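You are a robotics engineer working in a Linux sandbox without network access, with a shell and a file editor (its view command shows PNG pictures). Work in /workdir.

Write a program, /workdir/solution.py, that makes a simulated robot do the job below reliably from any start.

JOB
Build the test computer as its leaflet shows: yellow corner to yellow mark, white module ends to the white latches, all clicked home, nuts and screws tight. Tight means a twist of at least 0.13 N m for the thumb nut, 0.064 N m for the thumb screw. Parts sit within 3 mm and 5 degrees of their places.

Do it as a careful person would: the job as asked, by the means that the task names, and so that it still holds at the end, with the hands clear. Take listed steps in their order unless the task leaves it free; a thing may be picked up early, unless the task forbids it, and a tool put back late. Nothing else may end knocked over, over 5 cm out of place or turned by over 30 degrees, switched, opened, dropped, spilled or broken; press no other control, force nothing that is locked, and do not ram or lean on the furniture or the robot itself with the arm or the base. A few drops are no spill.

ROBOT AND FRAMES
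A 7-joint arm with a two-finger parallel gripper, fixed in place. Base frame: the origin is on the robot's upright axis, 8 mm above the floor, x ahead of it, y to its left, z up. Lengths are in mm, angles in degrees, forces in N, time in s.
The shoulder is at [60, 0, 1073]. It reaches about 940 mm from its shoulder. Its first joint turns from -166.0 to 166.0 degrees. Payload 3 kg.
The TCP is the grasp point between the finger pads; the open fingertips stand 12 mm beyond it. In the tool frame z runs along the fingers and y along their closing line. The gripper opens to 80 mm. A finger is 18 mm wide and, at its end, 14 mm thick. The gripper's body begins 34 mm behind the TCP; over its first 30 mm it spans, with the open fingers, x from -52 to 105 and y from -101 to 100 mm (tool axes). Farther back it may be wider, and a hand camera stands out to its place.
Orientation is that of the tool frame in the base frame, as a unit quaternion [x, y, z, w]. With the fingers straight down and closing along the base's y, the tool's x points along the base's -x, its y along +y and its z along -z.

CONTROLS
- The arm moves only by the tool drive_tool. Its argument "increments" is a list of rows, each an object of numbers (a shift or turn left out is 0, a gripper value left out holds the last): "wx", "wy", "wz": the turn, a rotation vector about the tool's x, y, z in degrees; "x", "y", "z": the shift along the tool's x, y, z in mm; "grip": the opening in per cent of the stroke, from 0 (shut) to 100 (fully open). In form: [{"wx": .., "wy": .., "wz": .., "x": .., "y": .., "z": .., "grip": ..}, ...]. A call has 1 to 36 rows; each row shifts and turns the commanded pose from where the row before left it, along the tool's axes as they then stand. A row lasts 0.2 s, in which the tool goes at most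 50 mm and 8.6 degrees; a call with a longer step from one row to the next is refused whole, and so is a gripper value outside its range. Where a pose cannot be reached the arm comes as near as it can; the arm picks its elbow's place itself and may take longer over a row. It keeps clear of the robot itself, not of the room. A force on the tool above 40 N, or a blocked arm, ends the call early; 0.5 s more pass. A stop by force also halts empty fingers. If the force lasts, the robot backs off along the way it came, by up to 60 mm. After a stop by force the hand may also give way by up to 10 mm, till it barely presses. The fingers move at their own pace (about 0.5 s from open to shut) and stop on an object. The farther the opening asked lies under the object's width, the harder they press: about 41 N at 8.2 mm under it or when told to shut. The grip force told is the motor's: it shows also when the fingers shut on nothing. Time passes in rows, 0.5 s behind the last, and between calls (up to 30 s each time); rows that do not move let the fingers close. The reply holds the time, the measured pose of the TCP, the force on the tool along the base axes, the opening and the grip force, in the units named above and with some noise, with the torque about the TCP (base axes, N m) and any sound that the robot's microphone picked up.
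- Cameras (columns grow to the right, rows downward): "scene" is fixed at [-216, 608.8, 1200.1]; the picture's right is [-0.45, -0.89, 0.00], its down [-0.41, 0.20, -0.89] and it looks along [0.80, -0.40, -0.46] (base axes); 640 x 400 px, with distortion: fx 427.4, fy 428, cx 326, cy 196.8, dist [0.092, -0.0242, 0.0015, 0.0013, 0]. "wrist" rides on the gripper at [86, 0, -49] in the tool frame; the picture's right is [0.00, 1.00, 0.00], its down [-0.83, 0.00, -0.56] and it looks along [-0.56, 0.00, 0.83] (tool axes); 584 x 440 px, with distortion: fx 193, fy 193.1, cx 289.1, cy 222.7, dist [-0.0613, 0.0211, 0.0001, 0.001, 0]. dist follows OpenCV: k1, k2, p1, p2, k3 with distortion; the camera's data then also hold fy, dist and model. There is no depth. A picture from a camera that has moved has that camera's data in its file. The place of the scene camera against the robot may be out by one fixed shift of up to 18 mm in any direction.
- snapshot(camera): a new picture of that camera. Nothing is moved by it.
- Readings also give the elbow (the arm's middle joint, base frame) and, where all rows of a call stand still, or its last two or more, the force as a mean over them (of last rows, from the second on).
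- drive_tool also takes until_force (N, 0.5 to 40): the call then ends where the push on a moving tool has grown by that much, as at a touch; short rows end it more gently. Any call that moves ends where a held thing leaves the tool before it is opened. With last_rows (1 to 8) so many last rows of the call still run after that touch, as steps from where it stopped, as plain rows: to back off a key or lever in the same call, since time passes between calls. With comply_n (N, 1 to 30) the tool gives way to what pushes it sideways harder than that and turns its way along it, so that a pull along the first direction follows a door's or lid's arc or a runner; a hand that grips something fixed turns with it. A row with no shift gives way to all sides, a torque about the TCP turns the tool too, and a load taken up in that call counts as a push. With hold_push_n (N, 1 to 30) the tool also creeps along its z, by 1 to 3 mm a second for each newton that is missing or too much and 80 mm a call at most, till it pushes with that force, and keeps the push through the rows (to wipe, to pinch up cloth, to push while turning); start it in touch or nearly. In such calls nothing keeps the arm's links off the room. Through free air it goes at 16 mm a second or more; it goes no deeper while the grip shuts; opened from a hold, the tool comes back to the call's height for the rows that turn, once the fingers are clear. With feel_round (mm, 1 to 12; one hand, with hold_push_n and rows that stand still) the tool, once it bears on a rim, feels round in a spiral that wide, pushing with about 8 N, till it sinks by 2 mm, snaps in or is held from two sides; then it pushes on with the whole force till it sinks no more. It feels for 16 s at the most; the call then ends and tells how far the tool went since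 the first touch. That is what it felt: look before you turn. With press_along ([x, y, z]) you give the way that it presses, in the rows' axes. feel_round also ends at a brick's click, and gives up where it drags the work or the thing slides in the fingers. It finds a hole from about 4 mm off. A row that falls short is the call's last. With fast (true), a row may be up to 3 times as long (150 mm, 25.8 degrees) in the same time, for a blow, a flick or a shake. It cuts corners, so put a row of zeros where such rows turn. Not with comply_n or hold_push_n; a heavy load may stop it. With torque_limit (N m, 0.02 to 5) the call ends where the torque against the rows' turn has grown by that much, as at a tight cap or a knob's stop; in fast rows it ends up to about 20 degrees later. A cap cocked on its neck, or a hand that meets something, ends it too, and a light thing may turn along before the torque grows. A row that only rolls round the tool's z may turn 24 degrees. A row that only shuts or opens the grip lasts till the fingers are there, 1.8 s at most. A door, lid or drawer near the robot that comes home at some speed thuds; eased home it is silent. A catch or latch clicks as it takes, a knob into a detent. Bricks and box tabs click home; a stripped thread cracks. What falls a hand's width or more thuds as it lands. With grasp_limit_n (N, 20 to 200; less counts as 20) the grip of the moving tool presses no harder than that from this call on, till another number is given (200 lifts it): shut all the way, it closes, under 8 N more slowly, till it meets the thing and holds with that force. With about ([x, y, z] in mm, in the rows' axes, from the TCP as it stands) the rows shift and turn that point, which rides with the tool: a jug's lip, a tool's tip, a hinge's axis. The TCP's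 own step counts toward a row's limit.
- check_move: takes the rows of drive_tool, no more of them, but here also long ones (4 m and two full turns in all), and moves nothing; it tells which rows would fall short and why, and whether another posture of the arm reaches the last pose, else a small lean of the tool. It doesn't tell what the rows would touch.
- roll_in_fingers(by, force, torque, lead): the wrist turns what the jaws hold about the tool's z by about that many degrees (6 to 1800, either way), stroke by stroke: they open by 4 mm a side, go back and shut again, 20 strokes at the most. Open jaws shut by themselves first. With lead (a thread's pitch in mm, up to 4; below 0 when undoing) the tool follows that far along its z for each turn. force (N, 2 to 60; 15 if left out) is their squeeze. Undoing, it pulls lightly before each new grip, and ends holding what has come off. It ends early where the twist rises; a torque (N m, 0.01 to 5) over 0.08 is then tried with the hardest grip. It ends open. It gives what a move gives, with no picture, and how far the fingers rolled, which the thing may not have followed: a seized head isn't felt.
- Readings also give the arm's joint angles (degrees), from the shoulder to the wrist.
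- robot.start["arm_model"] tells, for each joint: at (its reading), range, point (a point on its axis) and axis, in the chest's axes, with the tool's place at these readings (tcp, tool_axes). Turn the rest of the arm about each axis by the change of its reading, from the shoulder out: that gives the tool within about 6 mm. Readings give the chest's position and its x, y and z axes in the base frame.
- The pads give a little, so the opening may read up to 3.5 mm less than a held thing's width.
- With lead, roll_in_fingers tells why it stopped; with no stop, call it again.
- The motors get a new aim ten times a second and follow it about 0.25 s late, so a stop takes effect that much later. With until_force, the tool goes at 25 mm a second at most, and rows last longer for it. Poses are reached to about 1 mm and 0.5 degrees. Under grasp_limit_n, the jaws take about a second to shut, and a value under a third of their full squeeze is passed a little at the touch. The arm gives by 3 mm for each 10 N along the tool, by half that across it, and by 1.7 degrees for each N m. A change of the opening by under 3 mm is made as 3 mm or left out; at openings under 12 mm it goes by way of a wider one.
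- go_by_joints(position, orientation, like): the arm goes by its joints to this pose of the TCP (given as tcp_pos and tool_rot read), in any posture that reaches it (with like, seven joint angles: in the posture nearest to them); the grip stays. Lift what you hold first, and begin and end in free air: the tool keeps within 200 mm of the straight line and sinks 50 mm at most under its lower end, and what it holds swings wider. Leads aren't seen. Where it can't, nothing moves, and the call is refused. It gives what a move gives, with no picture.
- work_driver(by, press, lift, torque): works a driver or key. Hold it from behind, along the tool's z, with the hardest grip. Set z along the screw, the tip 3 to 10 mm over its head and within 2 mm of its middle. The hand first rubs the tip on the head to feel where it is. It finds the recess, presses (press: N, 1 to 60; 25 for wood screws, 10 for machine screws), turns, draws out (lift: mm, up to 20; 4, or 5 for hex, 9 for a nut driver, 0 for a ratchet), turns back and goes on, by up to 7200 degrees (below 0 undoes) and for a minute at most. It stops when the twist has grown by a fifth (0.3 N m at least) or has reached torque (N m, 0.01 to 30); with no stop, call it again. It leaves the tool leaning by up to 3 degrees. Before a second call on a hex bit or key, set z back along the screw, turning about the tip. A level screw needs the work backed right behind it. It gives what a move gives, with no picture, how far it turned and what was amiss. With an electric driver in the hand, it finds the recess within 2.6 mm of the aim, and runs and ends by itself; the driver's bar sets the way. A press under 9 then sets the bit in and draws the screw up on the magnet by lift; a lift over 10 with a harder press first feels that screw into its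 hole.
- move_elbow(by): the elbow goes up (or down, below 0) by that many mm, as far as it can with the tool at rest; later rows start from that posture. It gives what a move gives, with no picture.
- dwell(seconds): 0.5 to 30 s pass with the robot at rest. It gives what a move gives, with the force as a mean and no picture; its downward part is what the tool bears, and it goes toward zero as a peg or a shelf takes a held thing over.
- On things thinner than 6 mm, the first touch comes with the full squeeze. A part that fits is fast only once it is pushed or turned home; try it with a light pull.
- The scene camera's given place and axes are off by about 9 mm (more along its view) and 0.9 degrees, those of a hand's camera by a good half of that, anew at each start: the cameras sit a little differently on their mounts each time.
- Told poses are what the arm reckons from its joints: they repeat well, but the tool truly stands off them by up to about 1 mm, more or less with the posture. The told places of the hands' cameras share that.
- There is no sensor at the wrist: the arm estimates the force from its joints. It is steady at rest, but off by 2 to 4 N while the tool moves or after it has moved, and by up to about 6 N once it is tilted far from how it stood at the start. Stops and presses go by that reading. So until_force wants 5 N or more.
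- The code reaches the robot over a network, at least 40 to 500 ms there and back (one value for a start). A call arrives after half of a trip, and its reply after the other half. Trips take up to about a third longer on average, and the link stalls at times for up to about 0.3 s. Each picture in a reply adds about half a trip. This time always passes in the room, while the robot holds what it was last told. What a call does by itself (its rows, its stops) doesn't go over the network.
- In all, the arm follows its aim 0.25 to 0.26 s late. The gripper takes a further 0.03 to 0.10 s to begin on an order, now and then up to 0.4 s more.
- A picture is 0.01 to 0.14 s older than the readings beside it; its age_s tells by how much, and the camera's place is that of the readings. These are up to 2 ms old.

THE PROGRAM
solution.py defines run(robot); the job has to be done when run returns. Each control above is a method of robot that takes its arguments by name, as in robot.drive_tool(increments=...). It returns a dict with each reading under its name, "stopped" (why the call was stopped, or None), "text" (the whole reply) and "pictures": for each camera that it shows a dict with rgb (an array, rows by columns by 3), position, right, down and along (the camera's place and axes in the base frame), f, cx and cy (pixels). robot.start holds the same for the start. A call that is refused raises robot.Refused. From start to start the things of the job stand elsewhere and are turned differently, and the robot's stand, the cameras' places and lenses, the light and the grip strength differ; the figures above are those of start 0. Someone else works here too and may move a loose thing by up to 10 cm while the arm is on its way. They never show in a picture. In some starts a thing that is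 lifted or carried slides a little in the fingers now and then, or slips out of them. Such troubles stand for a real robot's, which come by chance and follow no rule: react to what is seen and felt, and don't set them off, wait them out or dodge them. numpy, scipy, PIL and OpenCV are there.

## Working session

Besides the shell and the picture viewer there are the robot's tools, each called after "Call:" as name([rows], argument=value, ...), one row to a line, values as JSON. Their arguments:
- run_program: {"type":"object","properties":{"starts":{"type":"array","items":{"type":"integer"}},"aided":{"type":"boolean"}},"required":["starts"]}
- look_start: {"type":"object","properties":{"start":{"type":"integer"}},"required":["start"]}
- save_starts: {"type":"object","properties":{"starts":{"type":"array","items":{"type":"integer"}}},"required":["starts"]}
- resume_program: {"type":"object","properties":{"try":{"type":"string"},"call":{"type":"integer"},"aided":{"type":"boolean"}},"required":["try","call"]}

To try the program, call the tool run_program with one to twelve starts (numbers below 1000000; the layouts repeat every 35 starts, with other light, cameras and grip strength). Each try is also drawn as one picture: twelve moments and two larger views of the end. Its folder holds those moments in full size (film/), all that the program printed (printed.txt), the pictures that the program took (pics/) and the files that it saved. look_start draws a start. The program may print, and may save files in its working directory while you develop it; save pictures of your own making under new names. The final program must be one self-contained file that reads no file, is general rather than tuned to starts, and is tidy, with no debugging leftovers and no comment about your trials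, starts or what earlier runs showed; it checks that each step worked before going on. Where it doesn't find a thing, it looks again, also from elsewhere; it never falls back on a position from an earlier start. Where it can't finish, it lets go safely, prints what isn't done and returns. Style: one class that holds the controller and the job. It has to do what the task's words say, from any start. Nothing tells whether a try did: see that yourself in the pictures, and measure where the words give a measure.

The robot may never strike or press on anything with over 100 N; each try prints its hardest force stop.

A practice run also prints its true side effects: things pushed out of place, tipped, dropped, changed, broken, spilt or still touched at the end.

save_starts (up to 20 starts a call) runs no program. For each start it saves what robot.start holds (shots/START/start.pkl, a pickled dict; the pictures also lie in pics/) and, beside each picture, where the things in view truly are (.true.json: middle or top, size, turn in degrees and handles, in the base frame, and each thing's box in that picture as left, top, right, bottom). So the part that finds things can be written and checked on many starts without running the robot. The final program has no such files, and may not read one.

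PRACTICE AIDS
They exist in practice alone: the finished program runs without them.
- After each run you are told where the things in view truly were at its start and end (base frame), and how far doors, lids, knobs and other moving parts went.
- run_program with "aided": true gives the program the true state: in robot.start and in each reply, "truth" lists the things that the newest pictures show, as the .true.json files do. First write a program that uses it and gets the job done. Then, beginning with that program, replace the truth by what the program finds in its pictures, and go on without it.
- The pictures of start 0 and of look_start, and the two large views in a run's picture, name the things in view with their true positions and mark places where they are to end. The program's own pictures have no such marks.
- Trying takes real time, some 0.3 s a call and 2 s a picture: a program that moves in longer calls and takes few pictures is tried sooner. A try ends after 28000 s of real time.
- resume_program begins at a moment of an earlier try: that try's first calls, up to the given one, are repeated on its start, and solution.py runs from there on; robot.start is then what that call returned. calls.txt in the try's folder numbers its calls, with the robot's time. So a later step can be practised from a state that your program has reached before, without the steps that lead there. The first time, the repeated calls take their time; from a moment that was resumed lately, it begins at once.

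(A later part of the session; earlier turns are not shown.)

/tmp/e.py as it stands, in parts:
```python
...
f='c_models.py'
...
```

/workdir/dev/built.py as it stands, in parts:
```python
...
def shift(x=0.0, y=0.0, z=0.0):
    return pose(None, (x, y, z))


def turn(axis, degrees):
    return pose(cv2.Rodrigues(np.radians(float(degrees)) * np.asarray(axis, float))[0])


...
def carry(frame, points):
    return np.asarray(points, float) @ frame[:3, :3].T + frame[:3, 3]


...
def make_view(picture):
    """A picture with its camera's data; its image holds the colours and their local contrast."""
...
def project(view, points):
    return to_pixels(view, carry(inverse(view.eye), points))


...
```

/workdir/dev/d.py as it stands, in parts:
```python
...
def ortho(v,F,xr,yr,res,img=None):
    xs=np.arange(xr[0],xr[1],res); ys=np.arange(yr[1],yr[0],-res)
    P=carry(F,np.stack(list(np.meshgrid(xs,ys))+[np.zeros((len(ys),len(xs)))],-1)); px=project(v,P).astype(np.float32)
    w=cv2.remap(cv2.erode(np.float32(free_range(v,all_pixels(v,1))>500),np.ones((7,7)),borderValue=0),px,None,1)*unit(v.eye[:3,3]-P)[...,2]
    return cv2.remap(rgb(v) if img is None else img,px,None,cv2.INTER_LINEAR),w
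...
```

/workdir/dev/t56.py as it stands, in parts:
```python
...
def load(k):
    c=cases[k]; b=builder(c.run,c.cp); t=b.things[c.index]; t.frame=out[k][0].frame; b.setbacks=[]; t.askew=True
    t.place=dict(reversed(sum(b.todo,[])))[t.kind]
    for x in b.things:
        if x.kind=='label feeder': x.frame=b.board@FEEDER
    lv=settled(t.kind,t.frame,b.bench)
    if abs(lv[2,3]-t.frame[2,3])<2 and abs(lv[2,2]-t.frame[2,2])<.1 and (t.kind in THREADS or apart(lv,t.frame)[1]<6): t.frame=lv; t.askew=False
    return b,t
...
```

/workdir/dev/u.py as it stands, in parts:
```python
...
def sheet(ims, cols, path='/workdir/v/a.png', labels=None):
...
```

Call:
run_program(starts=[301,316,332,347,359,376,389,414])

```text
start 301: the program ran to its end; ended at 2944 s after 1309 calls; force stops 0; side effects: none; picture: runs/055_start301/film.png
truly, at the start (base frame, mm): processor middle [521.0, 87.0, 751.0], turned -52.0 degrees; heat sink middle [783.0, 274.0, 757.0], turned -56.0 degrees; thumb nut middle [832.0, 163.0, 745.0], turned 33.0 degrees; thumb nut middle [770.0, 97.0, 745.0], turned -47.0 degrees; cooler fan middle [735.0, 30.0, 744.0], turned -79.0 degrees; long memory module middle [597.0, 227.0, 761.0], turned -52.0 degrees; long memory module middle [613.0, 207.0, 761.0], turned -52.0 degrees; long memory module middle [629.0, 187.0, 761.0], turned -52.0 degrees; long memory module middle [645.0, 166.0, 761.0], turned -52.0 degrees; graphics card middle [305.0, 599.0, 777.0], turned -43.0 degrees; network card middle [85.0, 603.0, 742.0], turned -137.0 degrees; sound card middle [244.0, 664.0, 777.0], turned -43.0 degrees; thumb screw middle [226.0, 332.0, 743.0], turned 38.0 degrees; boot stick middle [681.0, 111.0, 764.0], turned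 -20.0 degrees; processor rest middle [521.0, 87.0, 743.0], turned -52.0 degrees
truly, at the end (base frame, mm): heat sink middle [470.0, 332.0, 786.0], turned 137.0 degrees; thumb nut middle [505.0, 371.0, 788.0], turned -23.0 degrees; thumb nut middle [435.0, 294.0, 788.0], turned -168.0 degrees; cooler fan middle [470.0, 332.0, 810.0], turned 137.0 degrees; long memory module middle [516.0, 291.0, 780.0], turned -43.0 degrees; long memory module middle [408.0, 390.0, 780.0], turned -43.0 degrees; long memory module middle [424.0, 375.0, 780.0], turned -43.0 degrees; long memory module middle [532.0, 276.0, 780.0], turned -43.0 degrees; graphics card middle [428.0, 458.0, 796.0], turned -43.0 degrees; network card middle [408.0, 492.0, 796.0], turned -43.0 degrees; sound card middle [375.0, 515.0, 796.0], turned -43.0 degrees; thumb screw middle [482.0, 512.0, 835.0], turned -44.0 degrees; thumb screw middle [452.0, 539.0, 835.0], turned -37.0 degrees; thumb screw middle [423.0, 566.0, 835.0], turned -7.0 degrees; boot stick middle [406.0, 263.0, 785.0], turned -42.0 degrees; mainboard test frame middle [439.0, 380.0, 782.0], turned -43.0 degrees

start 316: the program ran to its end; ended at 3649 s after 1491 calls; force stops 1, the hardest at 40 N; side effects: none; picture: runs/055_start316/film.png
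truly, at the start (base frame, mm): processor middle [591.0, 95.0, 758.0], turned -63.0 degrees; heat sink middle [811.0, 59.0, 763.0], turned -55.0 degrees; thumb nut middle [721.0, 350.0, 751.0], turned 97.0 degrees; thumb nut middle [812.0, 164.0, 751.0], turned -132.0 degrees; cooler fan middle [667.0, 21.0, 750.0], turned -52.0 degrees; long memory module middle [706.0, 240.0, 767.0], turned -42.0 degrees; long memory module middle [725.0, 223.0, 767.0], turned -42.0 degrees; long memory module middle [745.0, 206.0, 767.0], turned -42.0 degrees; long memory module middle [764.0, 188.0, 767.0], turned -42.0 degrees; graphics card middle [391.0, 494.0, 758.0], turned 51.0 degrees; network card middle [395.0, 635.0, 783.0], turned -54.0 degrees; sound card middle [365.0, 669.0, 783.0], turned -54.0 degrees; thumb screw middle [295.0, 500.0, 749.0], turned 96.0 degrees; thumb screw middle [263.0, 399.0, 749.0], turned 72.0 degrees; thumb screw middle [221.0, 442.0, 749.0], turned 164.0 degrees; boot stick middle [628.0, -23.0, 770.0], turned -49.0 degrees
truly, at the end (base frame, mm): heat sink middle [523.0, 287.0, 793.0], turned -49.0 degrees; thumb nut middle [563.0, 321.0, 794.0], turned -59.0 degrees; thumb nut middle [485.0, 253.0, 794.0], turned -108.0 degrees; cooler fan middle [523.0, 287.0, 816.0], turned -49.0 degrees; long memory module middle [565.0, 240.0, 787.0], turned -49.0 degrees; long memory module middle [483.0, 334.0, 787.0], turned -49.0 degrees; long memory module middle [469.0, 350.0, 786.0], turned -49.0 degrees; long memory module middle [579.0, 223.0, 786.0], turned -49.0 degrees; graphics card middle [498.0, 416.0, 802.0], turned -49.0 degrees; network card middle [481.0, 452.0, 802.0], turned -49.0 degrees; sound card middle [451.0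, 479.0, 802.0], turned -49.0 degrees; thumb screw middle [556.0, 464.0, 841.0], turned 86.0 degrees; thumb screw middle [530.0, 494.0, 841.0], turned -58.0 degrees; thumb screw middle [504.0, 524.0, 841.0], turned -25.0 degrees; boot stick middle [452.0, 225.0, 792.0], turned 131.0 degrees; mainboard test frame middle [499.0, 337.0, 789.0], turned -49.0 degrees

start 332: the program ran to its end; ended at 2970 s after 1202 calls; force stops 0; side effects: none; picture: runs/055_start332/film.png
truly, at the start (base frame, mm): processor middle [598.0, 131.0, 745.0], turned -74.0 degrees; heat sink middle [824.0, 178.0, 751.0], turned -47.0 degrees; thumb nut middle [675.0, 485.0, 739.0], turned -65.0 degrees; thumb nut middle [837.0, 52.0, 739.0], turned 47.0 degrees; cooler fan middle [771.0, 14.0, 738.0], turned 4.0 degrees; long memory module middle [751.0, 323.0, 755.0], turned -48.0 degrees; long memory module middle [768.0, 304.0, 755.0], turned -48.0 degrees; long memory module middle [786.0, 284.0, 755.0], turned -48.0 degrees; long memory module middle [803.0, 265.0, 755.0], turned -48.0 degrees; graphics card middle [323.0, 724.0, 752.0], turned 127.0 degrees; network card middle [392.0, 685.0, 770.0], turned -53.0 degrees; sound card middle [364.0, 714.0, 770.0], turned -53.0 degrees; thumb screw middle [329.0, 573.0, 737.0], turned 39.0 degrees; thumb screw middle [192.0, 542.0, 737.0], turned 68.0 degrees; thumb screw middle [187.0, 641.0, 737.0], turned 64.0 degrees; boot stick middle [737.0, 103.0, 757.0], turned -78.0 degrees
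truly, at the end (base frame, mm): heat sink middle [535.0, 358.0, 780.0], turned 133.0 degrees; thumb nut middle [572.0, 395.0, 782.0], turned 40.0 degrees; thumb nut middle [497.0, 323.0, 782.0], turned 174.0 degrees; cooler fan middle [535.0, 358.0, 804.0], turned -47.0 degrees; long memory module middle [577.0, 314.0, 774.0], turned -47.0 degrees; long memory module middle [592.0, 298.0, 774.0], turned -47.0 degrees; long memory module middle [477.0, 420.0, 774.0], turned -47.0 degrees; long memory module middle [492.0, 404.0, 774.0], turned -47.0 degrees; graphics card middle [502.0, 487.0, 789.0], turned -47.0 degrees; network card middle [484.0, 522.0, 789.0], turned -47.0 degrees; sound card middle [453.0, 547.0, 789.0], turned -47.0 degrees; thumb screw middle [559.0, 537.0, 829.0], turned -62.0 degrees; thumb screw middle [504.0, 595.0, 829.0], turned -178.0 degrees; thumb screw middle [531.0, 566.0, 829.0], turned 170.0 degrees; boot stick middle [466.0, 294.0, 779.0], turned -47.0 degrees; mainboard test frame middle [507.0, 408.0, 776.0], turned -47.0 degrees
truly, parts that move: mailer right inner wall turns from 90 (shut) to 0 (open) degrees: -0 at the start, -0 to -0 on the way, -0 at the end

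start 347: the program ran to its end; ended at 3304 s after 1306 calls; force stops 1, the hardest at 40 N; side effects: none; picture: runs/055_start347/film.png
truly, at the start (base frame, mm): processor middle [617.0, 289.0, 760.0], turned -16.0 degrees; heat sink middle [820.0, 427.0, 765.0], turned -124.0 degrees; thumb nut middle [723.0, 191.0, 753.0], turned 107.0 degrees; thumb nut middle [547.0, 259.0, 753.0], turned -33.0 degrees; cooler fan middle [744.0, 370.0, 752.0], turned 152.0 degrees; long memory module middle [616.0, 463.0, 769.0], turned -25.0 degrees; long memory module middle [639.0, 452.0, 769.0], turned -25.0 degrees; long memory module middle [663.0, 441.0, 769.0], turned -25.0 degrees; long memory module middle [687.0, 430.0, 769.0], turned -25.0 degrees; graphics card middle [257.0, 716.0, 785.0], turned -15.0 degrees; network card middle [135.0, 742.0, 758.0], turned 148.0 degrees; sound card middle [177.0, 744.0, 785.0], turned -15.0 degrees; thumb screw middle [147.0, 627.0, 751.0], turned -142.0 degrees; thumb screw middle [196.0, 411.0, 751.0], turned -13.0 degrees; thumb screw middle [78.0, 480.0, 751.0], turned 74.0 degrees; boot stick middle [626.0, 189.0, 772.0], turned -1.0 degrees
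truly, at the end (base frame, mm): heat sink middle [435.0, 449.0, 795.0], turned 150.0 degrees; thumb nut middle [461.0, 495.0, 796.0], turned -20.0 degrees; thumb nut middle [408.0, 405.0, 796.0], turned 171.0 degrees; cooler fan middle [435.0, 449.0, 818.0], turned -30.0 degrees; long memory module middle [507.0, 408.0, 788.0], turned -30.0 degrees; long memory module middle [362.0, 492.0, 788.0], turned -30.0 degrees; long memory module middle [381.0, 481.0, 789.0], turned -30.0 degrees; long memory module middle [488.0, 419.0, 789.0], turned -30.0 degrees; graphics card middle [367.0, 564.0, 804.0], turned -30.0 degrees; network card middle [340.0, 592.0, 804.0], turned -30.0 degrees; sound card middle [303.0, 607.0, 804.0], turned -30.0 degrees; thumb screw middle [372.0, 648.0, 843.0], turned -45.0 degrees; thumb screw middle [407.0, 627.0, 843.0], turned -40.0 degrees; thumb screw middle [338.0, 668.0, 843.0], turned 2.0 degrees; boot stick middle [387.0, 367.0, 794.0], turned 150.0 degrees; mainboard test frame middle [394.0, 489.0, 791.0], turned -30.0 degrees

start 359: the program ran to its end; ended at 3215 s after 1283 calls; force stops 0; side effects: none; picture: runs/055_start359/film.png
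truly, at the start (base frame, mm): processor middle [531.0, -13.0, 758.0], turned -29.0 degrees; heat sink middle [867.0, 99.0, 763.0], turned -81.0 degrees; thumb nut middle [601.0, 409.0, 752.0], turned 12.0 degrees; thumb nut middle [708.0, -142.0, 752.0], turned -43.0 degrees; cooler fan middle [751.0, -66.0, 751.0], turned -101.0 degrees; long memory module middle [639.0, 163.0, 768.0], turned -51.0 degrees; long memory module middle [656.0, 142.0, 768.0], turned -51.0 degrees; long memory module middle [672.0, 122.0, 768.0], turned -51.0 degrees; long memory module middle [688.0, 102.0, 768.0], turned -51.0 degrees; graphics card middle [448.0, 561.0, 754.0], turned 111.0 degrees; network card middle [152.0, 497.0, 752.0], turned 163.0 degrees; sound card middle [453.0, 654.0, 748.0], turned -4.0 degrees; thumb screw middle [278.0, 404.0, 750.0], turned 24.0 degrees; thumb screw middle [188.0, 324.0, 750.0], turned 77.0 degrees; thumb screw middle [397.0, 479.0, 750.0], turned -96.0 degrees; boot stick middle [696.0, -5.0, 770.0], turned -40.0 degrees
truly, at the end (base frame, mm): heat sink middle [494.0, 226.0, 793.0], turned -48.0 degrees; thumb nut middle [532.0, 261.0, 794.0], turned 26.0 degrees; thumb nut middle [454.0, 192.0, 794.0], turned 147.0 degrees; cooler fan middle [494.0, 226.0, 816.0], turned -48.0 degrees; long memory module middle [549.0, 164.0, 787.0], turned -48.0 degrees; long memory module middle [437.0, 289.0, 787.0], turned -48.0 degrees; long memory module middle [534.0, 180.0, 787.0], turned -48.0 degrees; long memory module middle [452.0, 273.0, 787.0], turned -48.0 degrees; graphics card middle [464.0, 355.0, 802.0], turned -48.0 degrees; network card middle [447.0, 391.0, 802.0], turned -48.0 degrees; sound card middle [417.0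, 417.0, 802.0], turned -48.0 degrees; thumb screw middle [495.0, 434.0, 841.0], turned 10.0 degrees; thumb screw middle [468.0, 464.0, 841.0], turned -37.0 degrees; thumb screw middle [522.0, 404.0, 841.0], turned 45.0 degrees; boot stick middle [422.0, 163.0, 792.0], turned 132.0 degrees; mainboard test frame middle [467.0, 277.0, 789.0], turned -48.0 degrees
truly, parts that move: mailer right inner wall turns from 90 (shut) to 0 (open) degrees: -0 at the start, -0 to -0 on the way, -0 at the end

start 376: the program ran to its end; ended at 3055 s after 1348 calls; force stops 0; side effects: none; picture: runs/055_start376/film.png
truly, at the start (base frame, mm): processor middle [595.0, -75.0, 764.0], turned -64.0 degrees; heat sink middle [910.0, -39.0, 770.0], turned 39.0 degrees; thumb nut middle [456.0, 39.0, 758.0], turned 38.0 degrees; thumb nut middle [509.0, -30.0, 758.0], turned -1.0 degrees; cooler fan middle [645.0, -151.0, 757.0], turned -167.0 degrees; long memory module middle [708.0, 19.0, 774.0], turned -63.0 degrees; long memory module middle [720.0, -4.0, 774.0], turned -63.0 degrees; long memory module middle [732.0, -27.0, 774.0], turned -63.0 degrees; long memory module middle [744.0, -50.0, 774.0], turned -63.0 degrees; graphics card middle [517.0, 480.0, 790.0], turned -56.0 degrees; network card middle [501.0, 523.0, 790.0], turned -56.0 degrees; sound card middle [467.0, 335.0, 767.0], turned -48.0 degrees; thumb screw middle [312.0, 275.0, 756.0], turned -57.0 degrees; thumb screw middle [271.0, 366.0, 756.0], turned 16.0 degrees; thumb screw middle [395.0, 151.0, 756.0], turned -78.0 degrees; boot stick middle [745.0, -140.0, 777.0], turned -36.0 degrees
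truly, at the end (base frame, mm): heat sink middle [587.0, 142.0, 799.0], turned 124.0 degrees; thumb nut middle [545.0, 112.0, 801.0], turned -139.0 degrees; thumb nut middle [631.0, 170.0, 801.0], turned -104.0 degrees; cooler fan middle [587.0, 142.0, 823.0], turned -56.0 degrees; long memory module middle [622.0, 90.0, 793.0], turned -56.0 degrees; long memory module middle [553.0, 193.0, 793.0], turned -56.0 degrees; long memory module middle [541.0, 211.0, 793.0], turned -56.0 degrees; long memory module middle [635.0, 71.0, 793.0], turned -56.0 degrees; graphics card middle [577.0, 273.0, 809.0], turned -56.0 degrees; network card middle [565.0, 310.0, 809.0], turned -56.0 degrees; sound card middle [539.0, 341.0, 809.0], turned -56.0 degrees; thumb screw middle [597.0, 379.0, 848.0], turned -22.0 degrees; thumb screw middle [641.0, 313.0, 848.0], turned -151.0 degrees; thumb screw middle [619.0, 346.0, 848.0], turned -46.0 degrees; boot stick middle [509.0, 88.0, 798.0], turned -56.0 degrees; mainboard test frame middle [569.0, 195.0, 795.0], turned -56.0 degrees

start 389: the program ran to its end; ended at 3185 s after 1317 calls; force stops 0; side effects: none; picture: runs/055_start389/film.png
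truly, at the start (base frame, mm): processor middle [458.0, 265.0, 754.0], turned -4.0 degrees; heat sink middle [668.0, 411.0, 759.0], turned -105.0 degrees; thumb nut middle [510.0, 324.0, 748.0], turned 105.0 degrees; thumb nut middle [687.0, 249.0, 748.0], turned -154.0 degrees; cooler fan middle [611.0, 329.0, 747.0], turned -35.0 degrees; long memory module middle [487.0, 487.0, 764.0], turned -7.0 degrees; long memory module middle [513.0, 484.0, 764.0], turned -7.0 degrees; long memory module middle [539.0, 481.0, 764.0], turned -7.0 degrees; long memory module middle [565.0, 478.0, 764.0], turned -7.0 degrees; graphics card middle [37.0, 589.0, 779.0], turned -13.0 degrees; network card middle [83.0, 561.0, 750.0], turned -13.0 degrees; sound card middle [-49.0, 615.0, 779.0], turned -13.0 degrees; thumb screw middle [336.0, 662.0, 746.0], turned 105.0 degrees; thumb screw middle [162.0, 312.0, 746.0], turned 71.0 degrees; thumb screw middle [-137.0, 519.0, 746.0], turned 138.0 degrees; boot stick middle [570.0, 245.0, 766.0], turned 4.0 degrees
truly, at the end (base frame, mm): heat sink middle [312.0, 439.0, 789.0], turned 167.0 degrees; thumb nut middle [299.0, 388.0, 790.0], turned -142.0 degrees; thumb nut middle [323.0, 490.0, 790.0], turned 98.0 degrees; cooler fan middle [312.0, 439.0, 812.0], turned 167.0 degrees; long memory module middle [371.0, 425.0, 783.0], turned -13.0 degrees; long memory module middle [393.0, 420.0, 783.0], turned -13.0 degrees; long memory module middle [229.0, 458.0, 783.0], turned -13.0 degrees; long memory module middle [251.0, 453.0, 783.0], turned -13.0 degrees; graphics card middle [213.0, 527.0, 798.0], turned -13.0 degrees; network card middle [179.0, 547.0, 798.0], turned -13.0 degrees; sound card middle [139.0, 551.0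, 798.0], turned -13.0 degrees; thumb screw middle [233.0, 601.0, 837.0], turned 13.0 degrees; thumb screw middle [155.0, 619.0, 837.0], turned -7.0 degrees; thumb screw middle [194.0, 610.0, 837.0], turned -138.0 degrees; boot stick middle [290.0, 346.0, 788.0], turned -13.0 degrees; mainboard test frame middle [261.0, 465.0, 785.0], turned -13.0 degrees
truly, parts that move: mailer right inner wall turns from 90 (shut) to 0 (open) degrees: -0 at the start, -0 to -0 on the way, -0 at the end

start 414: the program ran to its end; ended at 3081 s after 1296 calls; force stops 0; side effects: none; picture: runs/055_start414/film.png
truly, at the start (base frame, mm): processor middle [673.0, 116.0, 762.0], turned -20.0 degrees; heat sink middle [867.0, 106.0, 767.0], turned -51.0 degrees; thumb nut middle [821.0, -86.0, 756.0], turned -1.0 degrees; thumb nut middle [776.0, -47.0, 756.0], turned -10.0 degrees; cooler fan middle [730.0, 38.0, 755.0], turned 165.0 degrees; long memory module middle [733.0, 233.0, 772.0], turned -36.0 degrees; long memory module middle [754.0, 218.0, 772.0], turned -36.0 degrees; long memory module middle [775.0, 203.0, 772.0], turned -36.0 degrees; long memory module middle [796.0, 187.0, 772.0], turned -36.0 degrees; graphics card middle [406.0, 611.0, 758.0], turned 111.0 degrees; network card middle [290.0, 356.0, 753.0], turned -126.0 degrees; sound card middle [101.0, 343.0, 753.0], turned 135.0 degrees; thumb screw middle [232.0, 244.0, 754.0], turned -119.0 degrees; thumb screw middle [366.0, 148.0, 754.0], turned -6.0 degrees; thumb screw middle [252.0, 421.0, 754.0], turned -55.0 degrees; boot stick middle [591.0, -16.0, 774.0], turned -19.0 degrees
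truly, at the end (base frame, mm): heat sink middle [517.0, 229.0, 797.0], turned 142.0 degrees; thumb nut middle [549.0, 272.0, 799.0], turned 71.0 degrees; thumb nut middle [485.0, 190.0, 798.0], turned -166.0 degrees; cooler fan middle [517.0, 229.0, 821.0], turned 142.0 degrees; long memory module middle [583.0, 179.0, 791.0], turned -38.0 degrees; long memory module middle [468.0, 268.0, 791.0], turned -38.0 degrees; long memory module middle [566.0, 193.0, 791.0], turned -38.0 degrees; long memory module middle [451.0, 282.0, 791.0], turned -38.0 degrees; graphics card middle [465.0, 352.0, 806.0], turned -38.0 degrees; network card middle [443.0, 384.0, 806.0], turned -38.0 degrees; sound card middle [408.0, 405.0, 806.0], turned -38.0 degrees; thumb screw middle [451.0, 460.0, 846.0], turned 31.0 degrees; thumb screw middle [514.0, 410.0, 846.0], turned 3.0 degrees; thumb screw middle [482.0, 435.0, 846.0], turned -9.0 degrees; boot stick middle [459.0, 156.0, 796.0], turned 142.0 degrees; mainboard test frame middle [482.0, 275.0, 793.0], turned -38.0 degrees
```

```bash
cd /workdir; cmp solution.py runs/055_start301/solution.py && cmp solution.py runs/054_start285/solution.py && echo same file; wc -c runs/05[45]_*/printed.txt; ls runs/055_start301/pics | head -8; ls runs/055_start301/pics | wc -l; ls runs/055_start301/film; head -c 700 runs/055_start301/pics/$(ls runs/055_start301/pics | grep json | sed -n 9p)
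cat > /tmp/m.py <<'E'
import numpy as np
D={285:"532 101 799;576 130 801;490 71 801;532 101 823;498 152 793;568 50 793;486 170 793;581 31 793;521 233 809;508 270 808;482 300 808;585 273 848;540 339 848;562 306 848;455 47 798;514 154 795;-56",
293:"591 180 795;548 151 797;633 211 797;591 180 819;542 249 789;639 113 789;627 131 789;554 231 789;575 312 805;562 349 804;536 379 804;615 387 844;639 354 844;592 419 844;513 126 794;570 234 791;-54",
301:"470 332 786;505 371 788;435 294 788;470 332 810;516 291 780;408 390 780;424 375 780;532 276 780;428 458 796;408 492 796;375 515 796;482 512 835;452 539 835;423 566 835;406 263 785;439 380 782;-43",
316:"523 287 793;563 321 794;485 253 794;523 287 816;565 240 787;483 334 787;469 350 786;579 223 786;498 416 802;481 452 802;451 479 802;556 464 841;530 494 841;504 524 841;452 225 792;499 337 789;-49",
332:"535 358 780;572 395 782;497 323 782;535 358 804;577 314 774;592 298 774;477 420 774;492 404 774;502 487 789;484 522 789;453 547 789;559 537 829;504 595 829;531 566 829;466 294 779;507 408 776;-47",
347:"435 449 795;461 495 796;408 405 796;435 449 818;507 408 788;362 492 788;381 481 789;488 419 789;367 564 804;340 592 804;303 607 804;372 648 843;407 627 843;338 668 843;387 367 794;394 489 791;-30",
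359:"494 226 793;532 261 794;454 192 794;494 226 816;549 164 787;437 289 787;534 180 787;452 273 787;464 355 802;447 391 802;417 417 802;495 434 841;468 464 841;522 404 841;422 163 792;467 277 789;-48",
376:"587 142 799;545 112 801;631 170 801;587 142 823;622 90 793;553 193 793;541 211 793;635 71 793;577 273 809;565 310 809;539 341 809;597 379 848;641 313 848;619 346 848;509 88 798;569 195 795;-56",
389:"312 439 789;299 388 790;323 490 790;312 439 812;371 425 783;393 420 783;229 458 783;251 453 783;213 527 798;179 547 798;139 551 798;233 601 837;155 619 837;194 610 837;290 346 788;261 465 785;-13",
414:"517 229 797;549 272 799;485 190 798;517 229 821;583 179 791;468 268 791;566 193 791;451 282 791;465 352 806;443 384 806;408 405 806;451 460 846;514 410 846;482 435 846;459 156 796;482 275 793;-38"}
G=[[0],[1,2],[3],[4,5,6,7],[8],[9],[10],[11,12,13],[14]]
W=[[(55,-5)],[(55,-57),(55,47)],[(55,-5)],[(x,-5) for x in(-29,-7,117,139)],[(-60,59.2)],[(-98,70.2)],[(-138,65.2)],[(x,135) for x in(-138,-98,-58)],[(55,-100)]]
for k,s in D.items():
    *P,a=s.split(';'); P=np.array([p.split() for p in P],float); best=None
    for d in np.arange(-.5,.51,.1):
        t=np.radians(float(a)+d); R=np.array([[np.cos(t),-np.sin(t)],[np.sin(t),np.cos(t)]]); Q=(P[:15,:2]-P[15,:2])@R+(0,9)
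        e=[max(min(np.hypot(*(Q[i]-w)) for i in g) for w in ws) for g,ws in zip(G,W)]
        if best is None or sum(e)<sum(best): best=e
    print(k,'worst sideways error %.1f mm'%max(best),'heights',(P[:15,2]-P[15,2]).astype(int))
E
echo; python3 /tmp/m.py
```

```text
same file
0 runs/054_start285/printed.txt
0 runs/054_start293/printed.txt
0 runs/055_start301/printed.txt
0 runs/055_start316/printed.txt
0 runs/055_start332/printed.txt
0 runs/055_start347/printed.txt
0 runs/055_start359/printed.txt
0 runs/055_start376/printed.txt
0 runs/055_start389/printed.txt
0 runs/055_start414/printed.txt
0 total
000_scene.json
000_scene.png
000_wrist.json
000_wrist.png
003_wrist.json
003_wrist.png
007_wrist.json
007_wrist.png
518
00_0s.png
01_89s.png
02_228s.png
03_455s.png
04_877s.png
05_1209s.png
06_1473s.png
07_1656s.png
08_1826s.png
09_2034s.png
10_2618s.png
11_2944s.png
{"position": [447.2, 389.3, 971.3], "right": [-0.5824, 0.8105, -0.0618], "down": [0.777, 0.5775, 0.2506], "along": [0.2387, 0.0979, -0.9661], "f": 193.0, "cx": 289.1, "cy": 222.7, "fy": 193.1, "dist": [-0.0613, 0.0211, 0.0001, 0.001, 0], "model": "radial", "age_s": 0.041}
285 worst sideways error 1.5 mm heights [ 4  6  6 28 -2 -2 -2 -2 14 13 13 53 53 53  3]
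293 worst sideways error 1.2 mm heights [ 4  6  6 28 -2 -2 -2 -2 14 13 13 53 53 53  3]
301 worst sideways error 0.9 mm heights [ 4  6  6 28 -2 -2 -2 -2 14 14 14 53 53 53  3]
316 worst sideways error 1.6 mm heights [ 4  5  5 27 -2 -2 -3 -3 13 13 13 52 52 52  3]
332 worst sideways error 0.9 mm heights [ 4  6  6 28 -2 -2 -2 -2 13 13 13 53 53 53  3]
347 worst sideways error 1.5 mm heights [ 4  5  5 27 -3 -3 -2 -2 13 13 13 52 52 52  3]
359 worst sideways error 1.0 mm heights [ 4  5  5 27 -2 -2 -2 -2 13 13 13 52 52 52  3]
376 worst sideways error 1.1 mm heights [ 4  6  6 28 -2 -2 -2 -2 14 14 14 53 53 53  3]
389 worst sideways error 1.1 mm heights [ 4  5  5 27 -2 -2 -2 -2 13 13 13 52 52 52  3]
414 worst sideways error 1.1 mm heights [ 4  6  5 28 -2 -2 -2 -2 13 13 13 53 53 53  3]
```

```bash
cd /workdir/dev; export OMP_NUM_THREADS=1 OPENBLAS_NUM_THREADS=1; cat > t97.py <<'E'
from d import *
import json,os
src=open('/tmp/m.py').read().split('G=[')[0]; exec(src)
ims=[];L=[];ims2=[]
for k,s in D.items():
    *P,a=s.split(';'); p=np.array(P[15].split(),float); B=shift(*p)@turn(Z,float(a))@shift(0,-9,-24.4)
    r=glob.glob(f'/workdir/runs/05[45]_start{k}')[0]; F=sorted(glob.glob(r+'/pics/*_wrist.png'),key=lambda f:int(os.path.basename(f).split('_')[0]))
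    N=[int(os.path.basename(f).split('_')[0]) for f in F]; I=[cv2.imread(f)[...,::-1] for f in F]; J=[json.load(open(f[:-3]+'json')) for f in F]
    G=np.array([cv2.cvtColor(i,cv2.COLOR_RGB2GRAY)[270:350] for i in I],float)
    pads=(G[:15].max(0)<np.percentile(G[:15].max(0),3.5)); med=np.median(G[:15],0)
    wide=np.array([np.mean(np.abs(g[pads]-med[pads])<22)>0.8 and np.mean(np.abs(g-med)[cv2.dilate(pads.astype(np.uint8),np.ones((3,3)))>0])<16 for g in G])
    runs=[];i=0
    while i<len(F):
        j=i
        while j<len(F) and not wide[j]: j+=1
        if j>i: runs.append((i,j-i))
        i=j+1
    print(k,' '.join('%d:%d'%(N[i],n) for i,n in runs))
    def V(i):
        v=make_view({**J[i],'rgb':np.ascontiguousarray(I[i])}); return v
    i=next(i+n for i,n in runs if n>=4)
    ims.append(ortho(V(i),B@shift(55,-5,6),(-34,34),(-34,34),0.25,np.ascontiguousarray(I[i]))[0]); L.append('%d:%d'%(k,N[i]))
    ims2.append(cv2.resize(cv2.imread(r+'/film.png')[600:900,800:1130,::-1],(272,248),interpolation=cv2.INTER_AREA))
sheet(ims,5,labels=L)
E
python3 t97.py
```

```text
285 76:4 110:1 118:4 151:5 200:5 343:4 374:4 546:1 552:5 614:4 661:4 707:4 753:4 799:4 845:3 874:4 920:3 949:4 999:3 1033:4 1090:3 1122:4 1182:3 1211:5 1331:6
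293 79:4 125:4 176:3 207:4 350:3 379:4 554:5 607:4 653:4 700:4 746:4 793:4 840:4 887:3 917:4 964:3 992:4 1044:3 1074:4 1126:3 1155:3 1183:4 1275:4
301 83:4 129:4 180:3 211:4 352:3 380:2 409:4 439:4 617:4 661:6 728:4 774:4 821:4 867:4 913:4 959:3 987:4 1035:3 1063:4 1115:3 1142:4 1194:3 1220:3 1248:4 1341:4
316 86:2 111:1 139:2 170:4 214:4 262:3 291:4 427:4 455:4 630:4 680:4 727:2 753:1 767:1 791:1 802:2 838:3 865:4 910:4 956:4 1002:4 1049:4 1097:1 1111:3 1140:4 1186:3 1215:4 1267:3 1297:4 1350:3 1376:2 1404:3 1433:4 1528:4
332 85:4 133:4 183:3 213:4 352:3 382:4 557:4 606:4 653:4 700:4 747:4 794:4 841:4 888:3 916:4 964:3 993:4 1055:4 1108:3 1141:4 1233:4
347 86:4 124:1 135:3 169:4 219:3 250:4 386:3 415:4 594:4 639:4 686:4 733:4 780:6 863:4 911:4 958:3 987:4 1037:3 1066:4 1118:3 1145:4 1198:1 1212:3 1244:4 1339:4
359 83:4 129:3 160:4 209:3 238:4 375:3 403:4 580:4 624:4 670:4 716:4 762:4 809:3 838:4 888:3 917:4 963:3 991:4 1039:3 1067:4 1118:3 1145:4 1197:3 1225:4 1318:4
376 82:6 117:1 128:4 159:4 191:4 222:5 273:3 300:5 439:3 468:4 638:5 685:6 752:4 799:4 845:4 892:4 938:8 1018:1 1032:3 1058:5 1107:4 1159:1 1171:3 1199:4 1260:3 1288:4 1381:4
389 82:4 128:4 179:3 209:4 349:2 371:3 400:4 582:4 626:8 710:4 756:4 802:4 852:4 898:4 944:3 972:4 1019:3 1047:4 1102:2 1146:3 1174:4 1229:3 1257:4 1351:4
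414 78:4 123:3 154:4 206:3 236:4 372:3 400:4 576:4 620:4 667:4 715:4 761:4 814:2 839:4 890:3 920:4 968:3 996:4 1044:3 1073:4 1124:3 1151:4 1203:3 1231:4 1328:4
```

View /workdir/v/a.png

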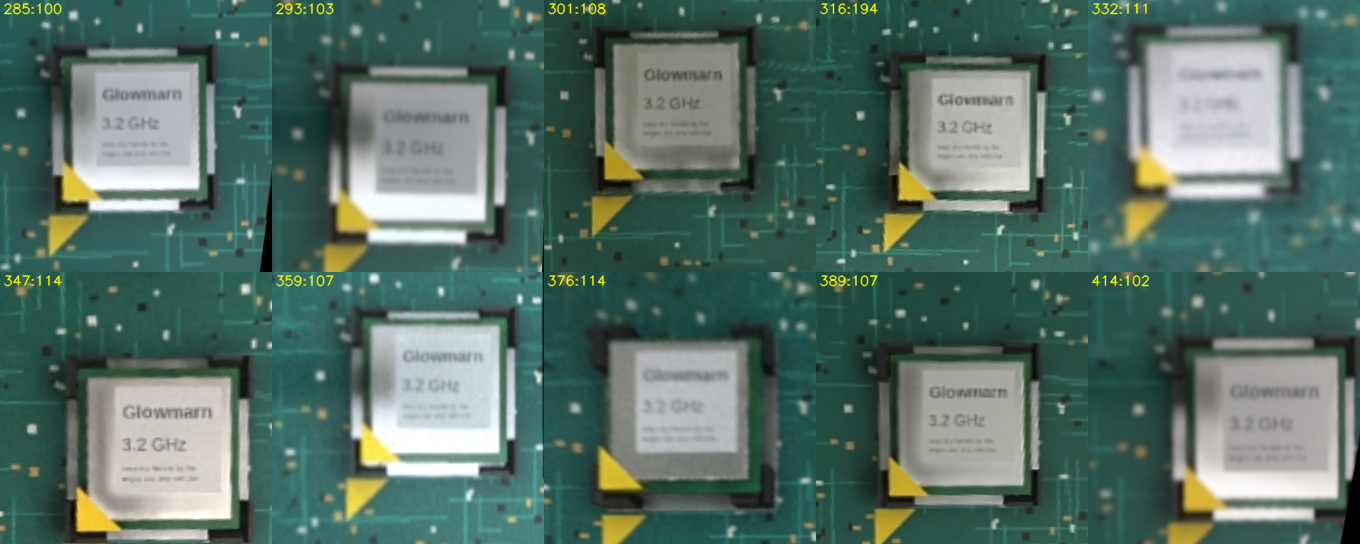

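```bash
cd /workdir/dev; export OMP_NUM_THREADS=1 OPENBLAS_NUM_THREADS=1; cat > t98.py <<'E'
from d import *
import json,os,shutil
src=open('/tmp/m.py').read().split('G=[')[0]; exec(src)
def pics(k):
    r=glob.glob(f'/workdir/runs/05[45]_start{k}')[0]; F=sorted(glob.glob(r+'/pics/*_wrist.png'),key=lambda f:int(os.path.basename(f).split('_')[0]))
    return r,F,[int(os.path.basename(f).split('_')[0]) for f in F]
ims=[];L=[]
for k,s in D.items():
    *P,a=s.split(';'); p=np.array(P[15].split(),float); B=shift(*p)@turn(Z,float(a))@shift(0,-9,-24.4); r,F,N=pics(k)
    best=None
    for f in F[-3:]:
        I=np.ascontiguousarray(cv2.imread(f)[...,::-1]); v=make_view({**json.load(open(f[:-3]+'json')),'rgb':I})
        w=project(v,carry(B,np.array([(-29,-65,40),(139,-65,40.)])))[:,1].max()
        if best is None or w<best[0]: best=(w,ortho(v,B@shift(55,-5,30),(-115,115),(-125,60),0.85,I)[0])
    ims.append(best[1]); L.append(str(k))
sheet(ims,5,labels=L); shutil.copy('/workdir/v/a.png','/workdir/v/b.png')
ims=[];L=[]
for k,n,c in ((301,380,2),(316,86,2),(316,111,1),(316,139,2),(316,727,2),(316,753,1),(316,767,1),(316,791,1),(316,802,2),(316,1097,1),(316,1376,2),(347,124,1),(347,1198,1),(376,1018,1),(376,1159,1),(389,349,2),(389,1102,2),(414,814,2)):
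    r,F,N=pics(k); i=N.index(n)
    for j in (i+c-1,i+c):
        ims.append(cv2.resize(cv2.imread(F[j])[40:340,92:-92,::-1],None,fx=.6,fy=.6,interpolation=cv2.INTER_AREA)); L.append('%d:%d'%(k,N[j]))
    C=[l.split()[-1][0] for l in open(r+'/calls.txt')]
sheet(ims,6,labels=L)
E
python3 t98.py
```

```text
(no output)
```

View /workdir/v/b.png

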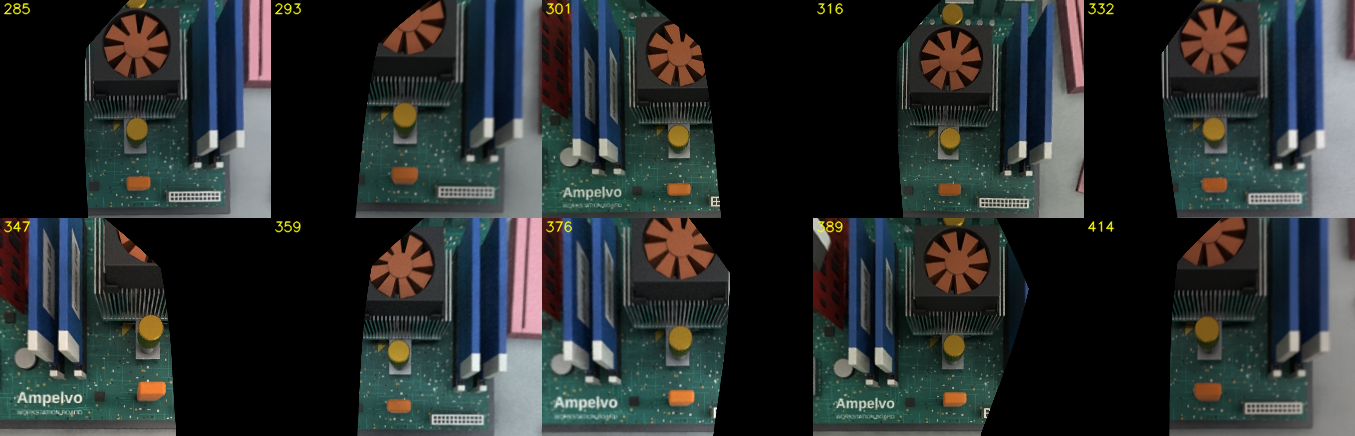

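View /workdir/v/a.png

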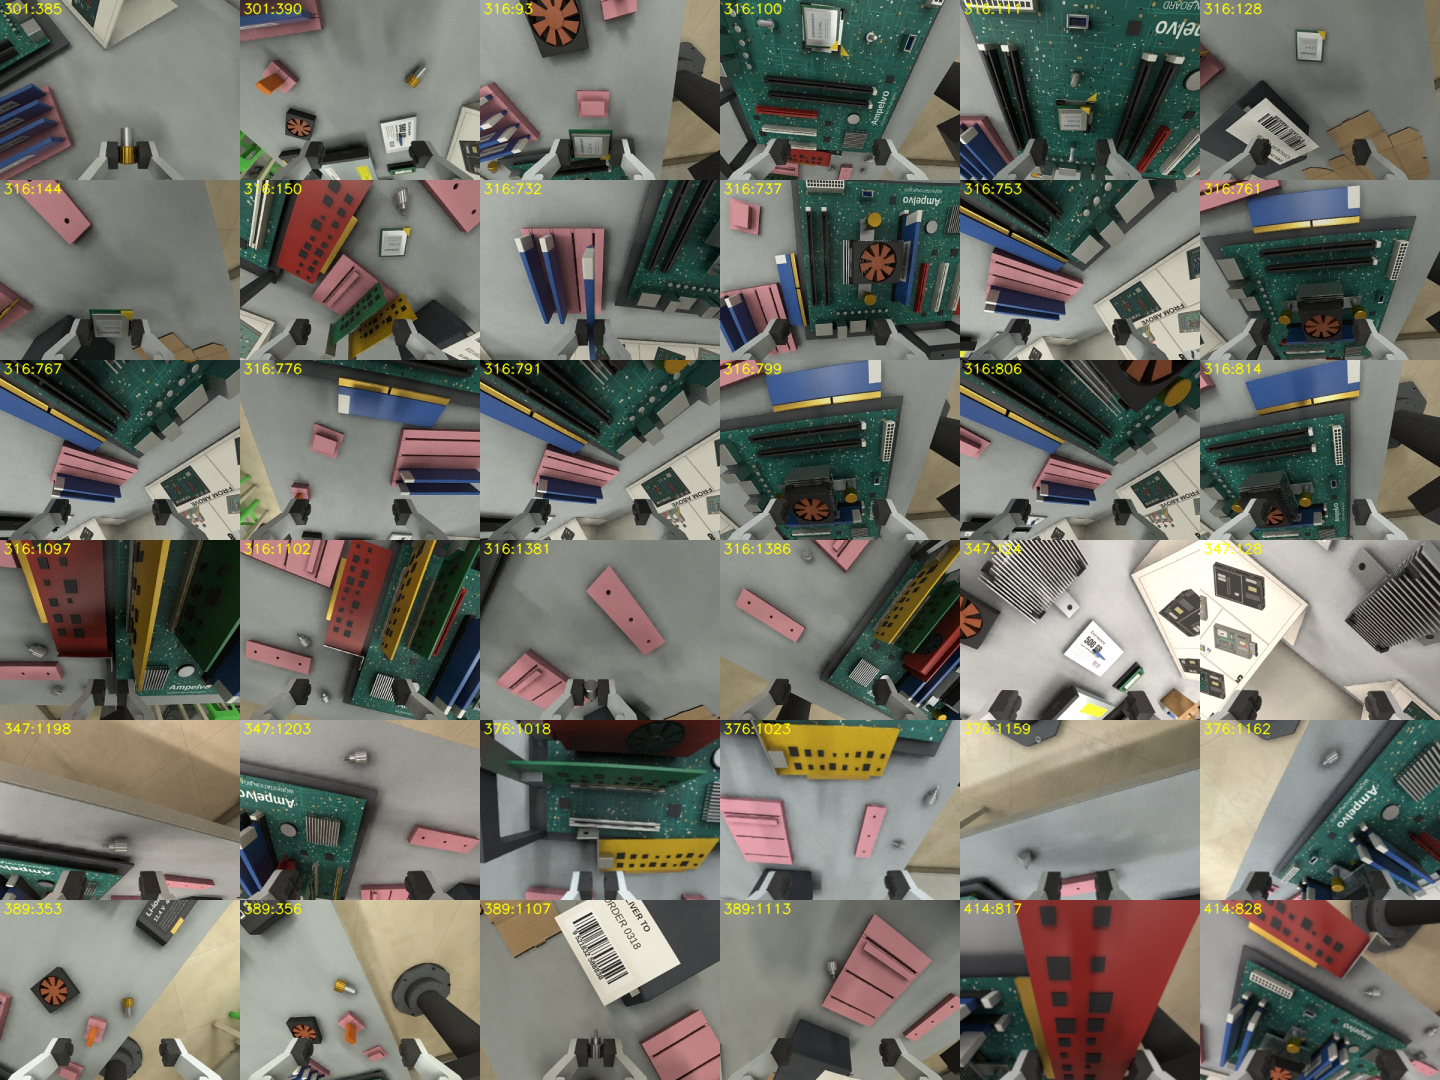

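```bash
cd /workdir/dev; export OMP_NUM_THREADS=1 OPENBLAS_NUM_THREADS=1; python3 - <<'E'
s=open('t98.py').read()
s=s[:s.index('ims=[];L=[]')]+'''
ims=[];L=[]
for k in D:
    r,F,N=pics(k)
    for j in (-2,-1):
        ims.append(cv2.resize(cv2.imread(F[j])[:330,:,::-1],None,fx=.6,fy=.6,interpolation=cv2.INTER_AREA)); L.append('%d:%d'%(k,N[j]))
sheet(ims,4,labels=L); shutil.copy('/workdir/v/a.png','/workdir/v/b.png')
ims=[];L=[]
for k,n,js in ((376,938,(1,3,5,7,8,9)),(389,349,(-4,-3,-2,-1,0,1)),(414,814,(0,1,2,3)),(316,1097,(-1,0))):
    r,F,N=pics(k); i=N.index(n)
    for j in js:
        ims.append(cv2.resize(cv2.imread(F[i+j])[40:340,92:-92,::-1],None,fx=.6,fy=.6,interpolation=cv2.INTER_AREA)); L.append('%d:%d'%(k,N[i+j]))
sheet(ims,6,labels=L)
'''
open('t99.py','w').write(s)
E
python3 t99.py; cd ..; cmp solution.py runs/055_start414/solution.py && echo "solution.py is the tested file"; grep -nE "open\(|pickle|imread|imwrite|DEV|truth" solution.py; grep -c "^class " solution.py
```

```text
solution.py is the tested file
1
```

View /workdir/v/b.png

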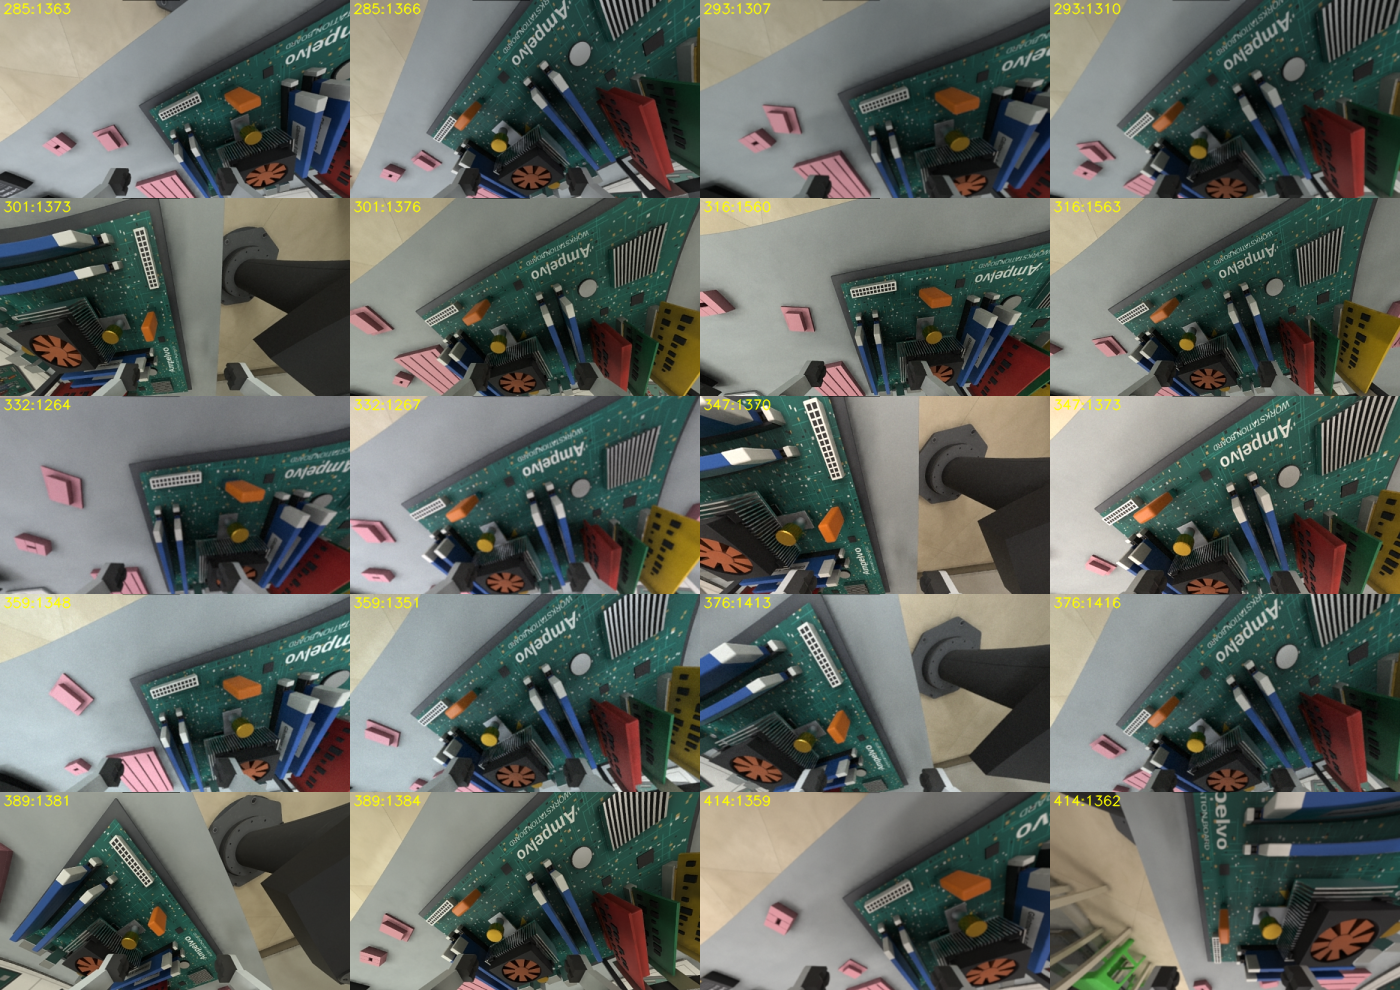

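View /workdir/v/a.png

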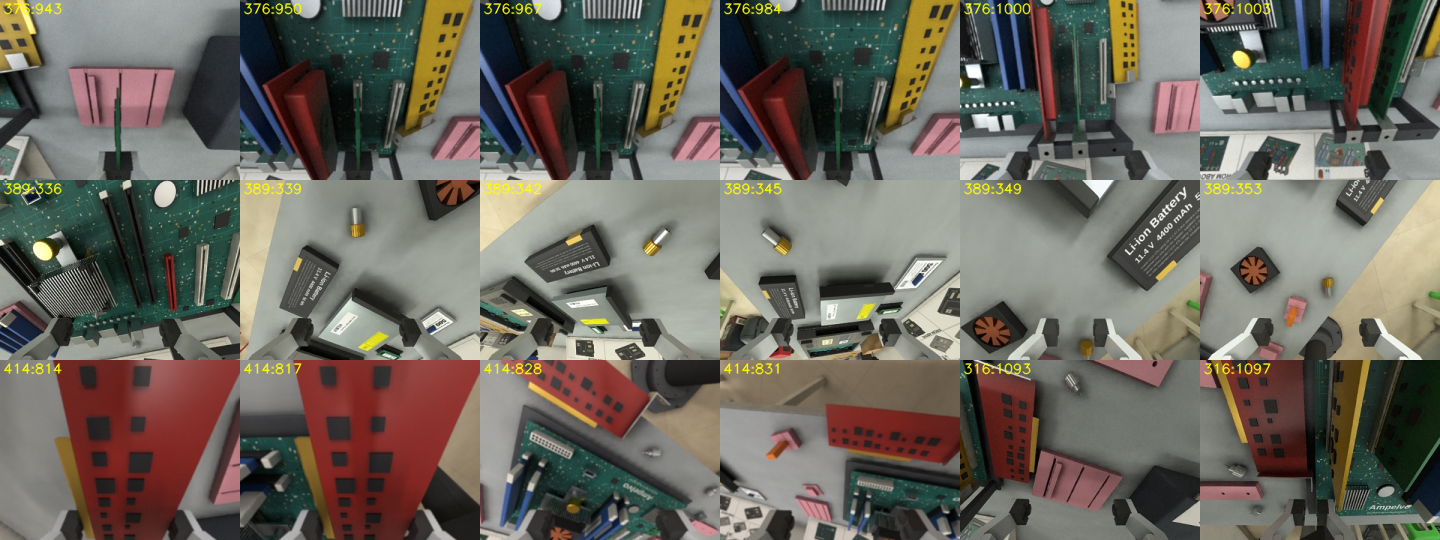

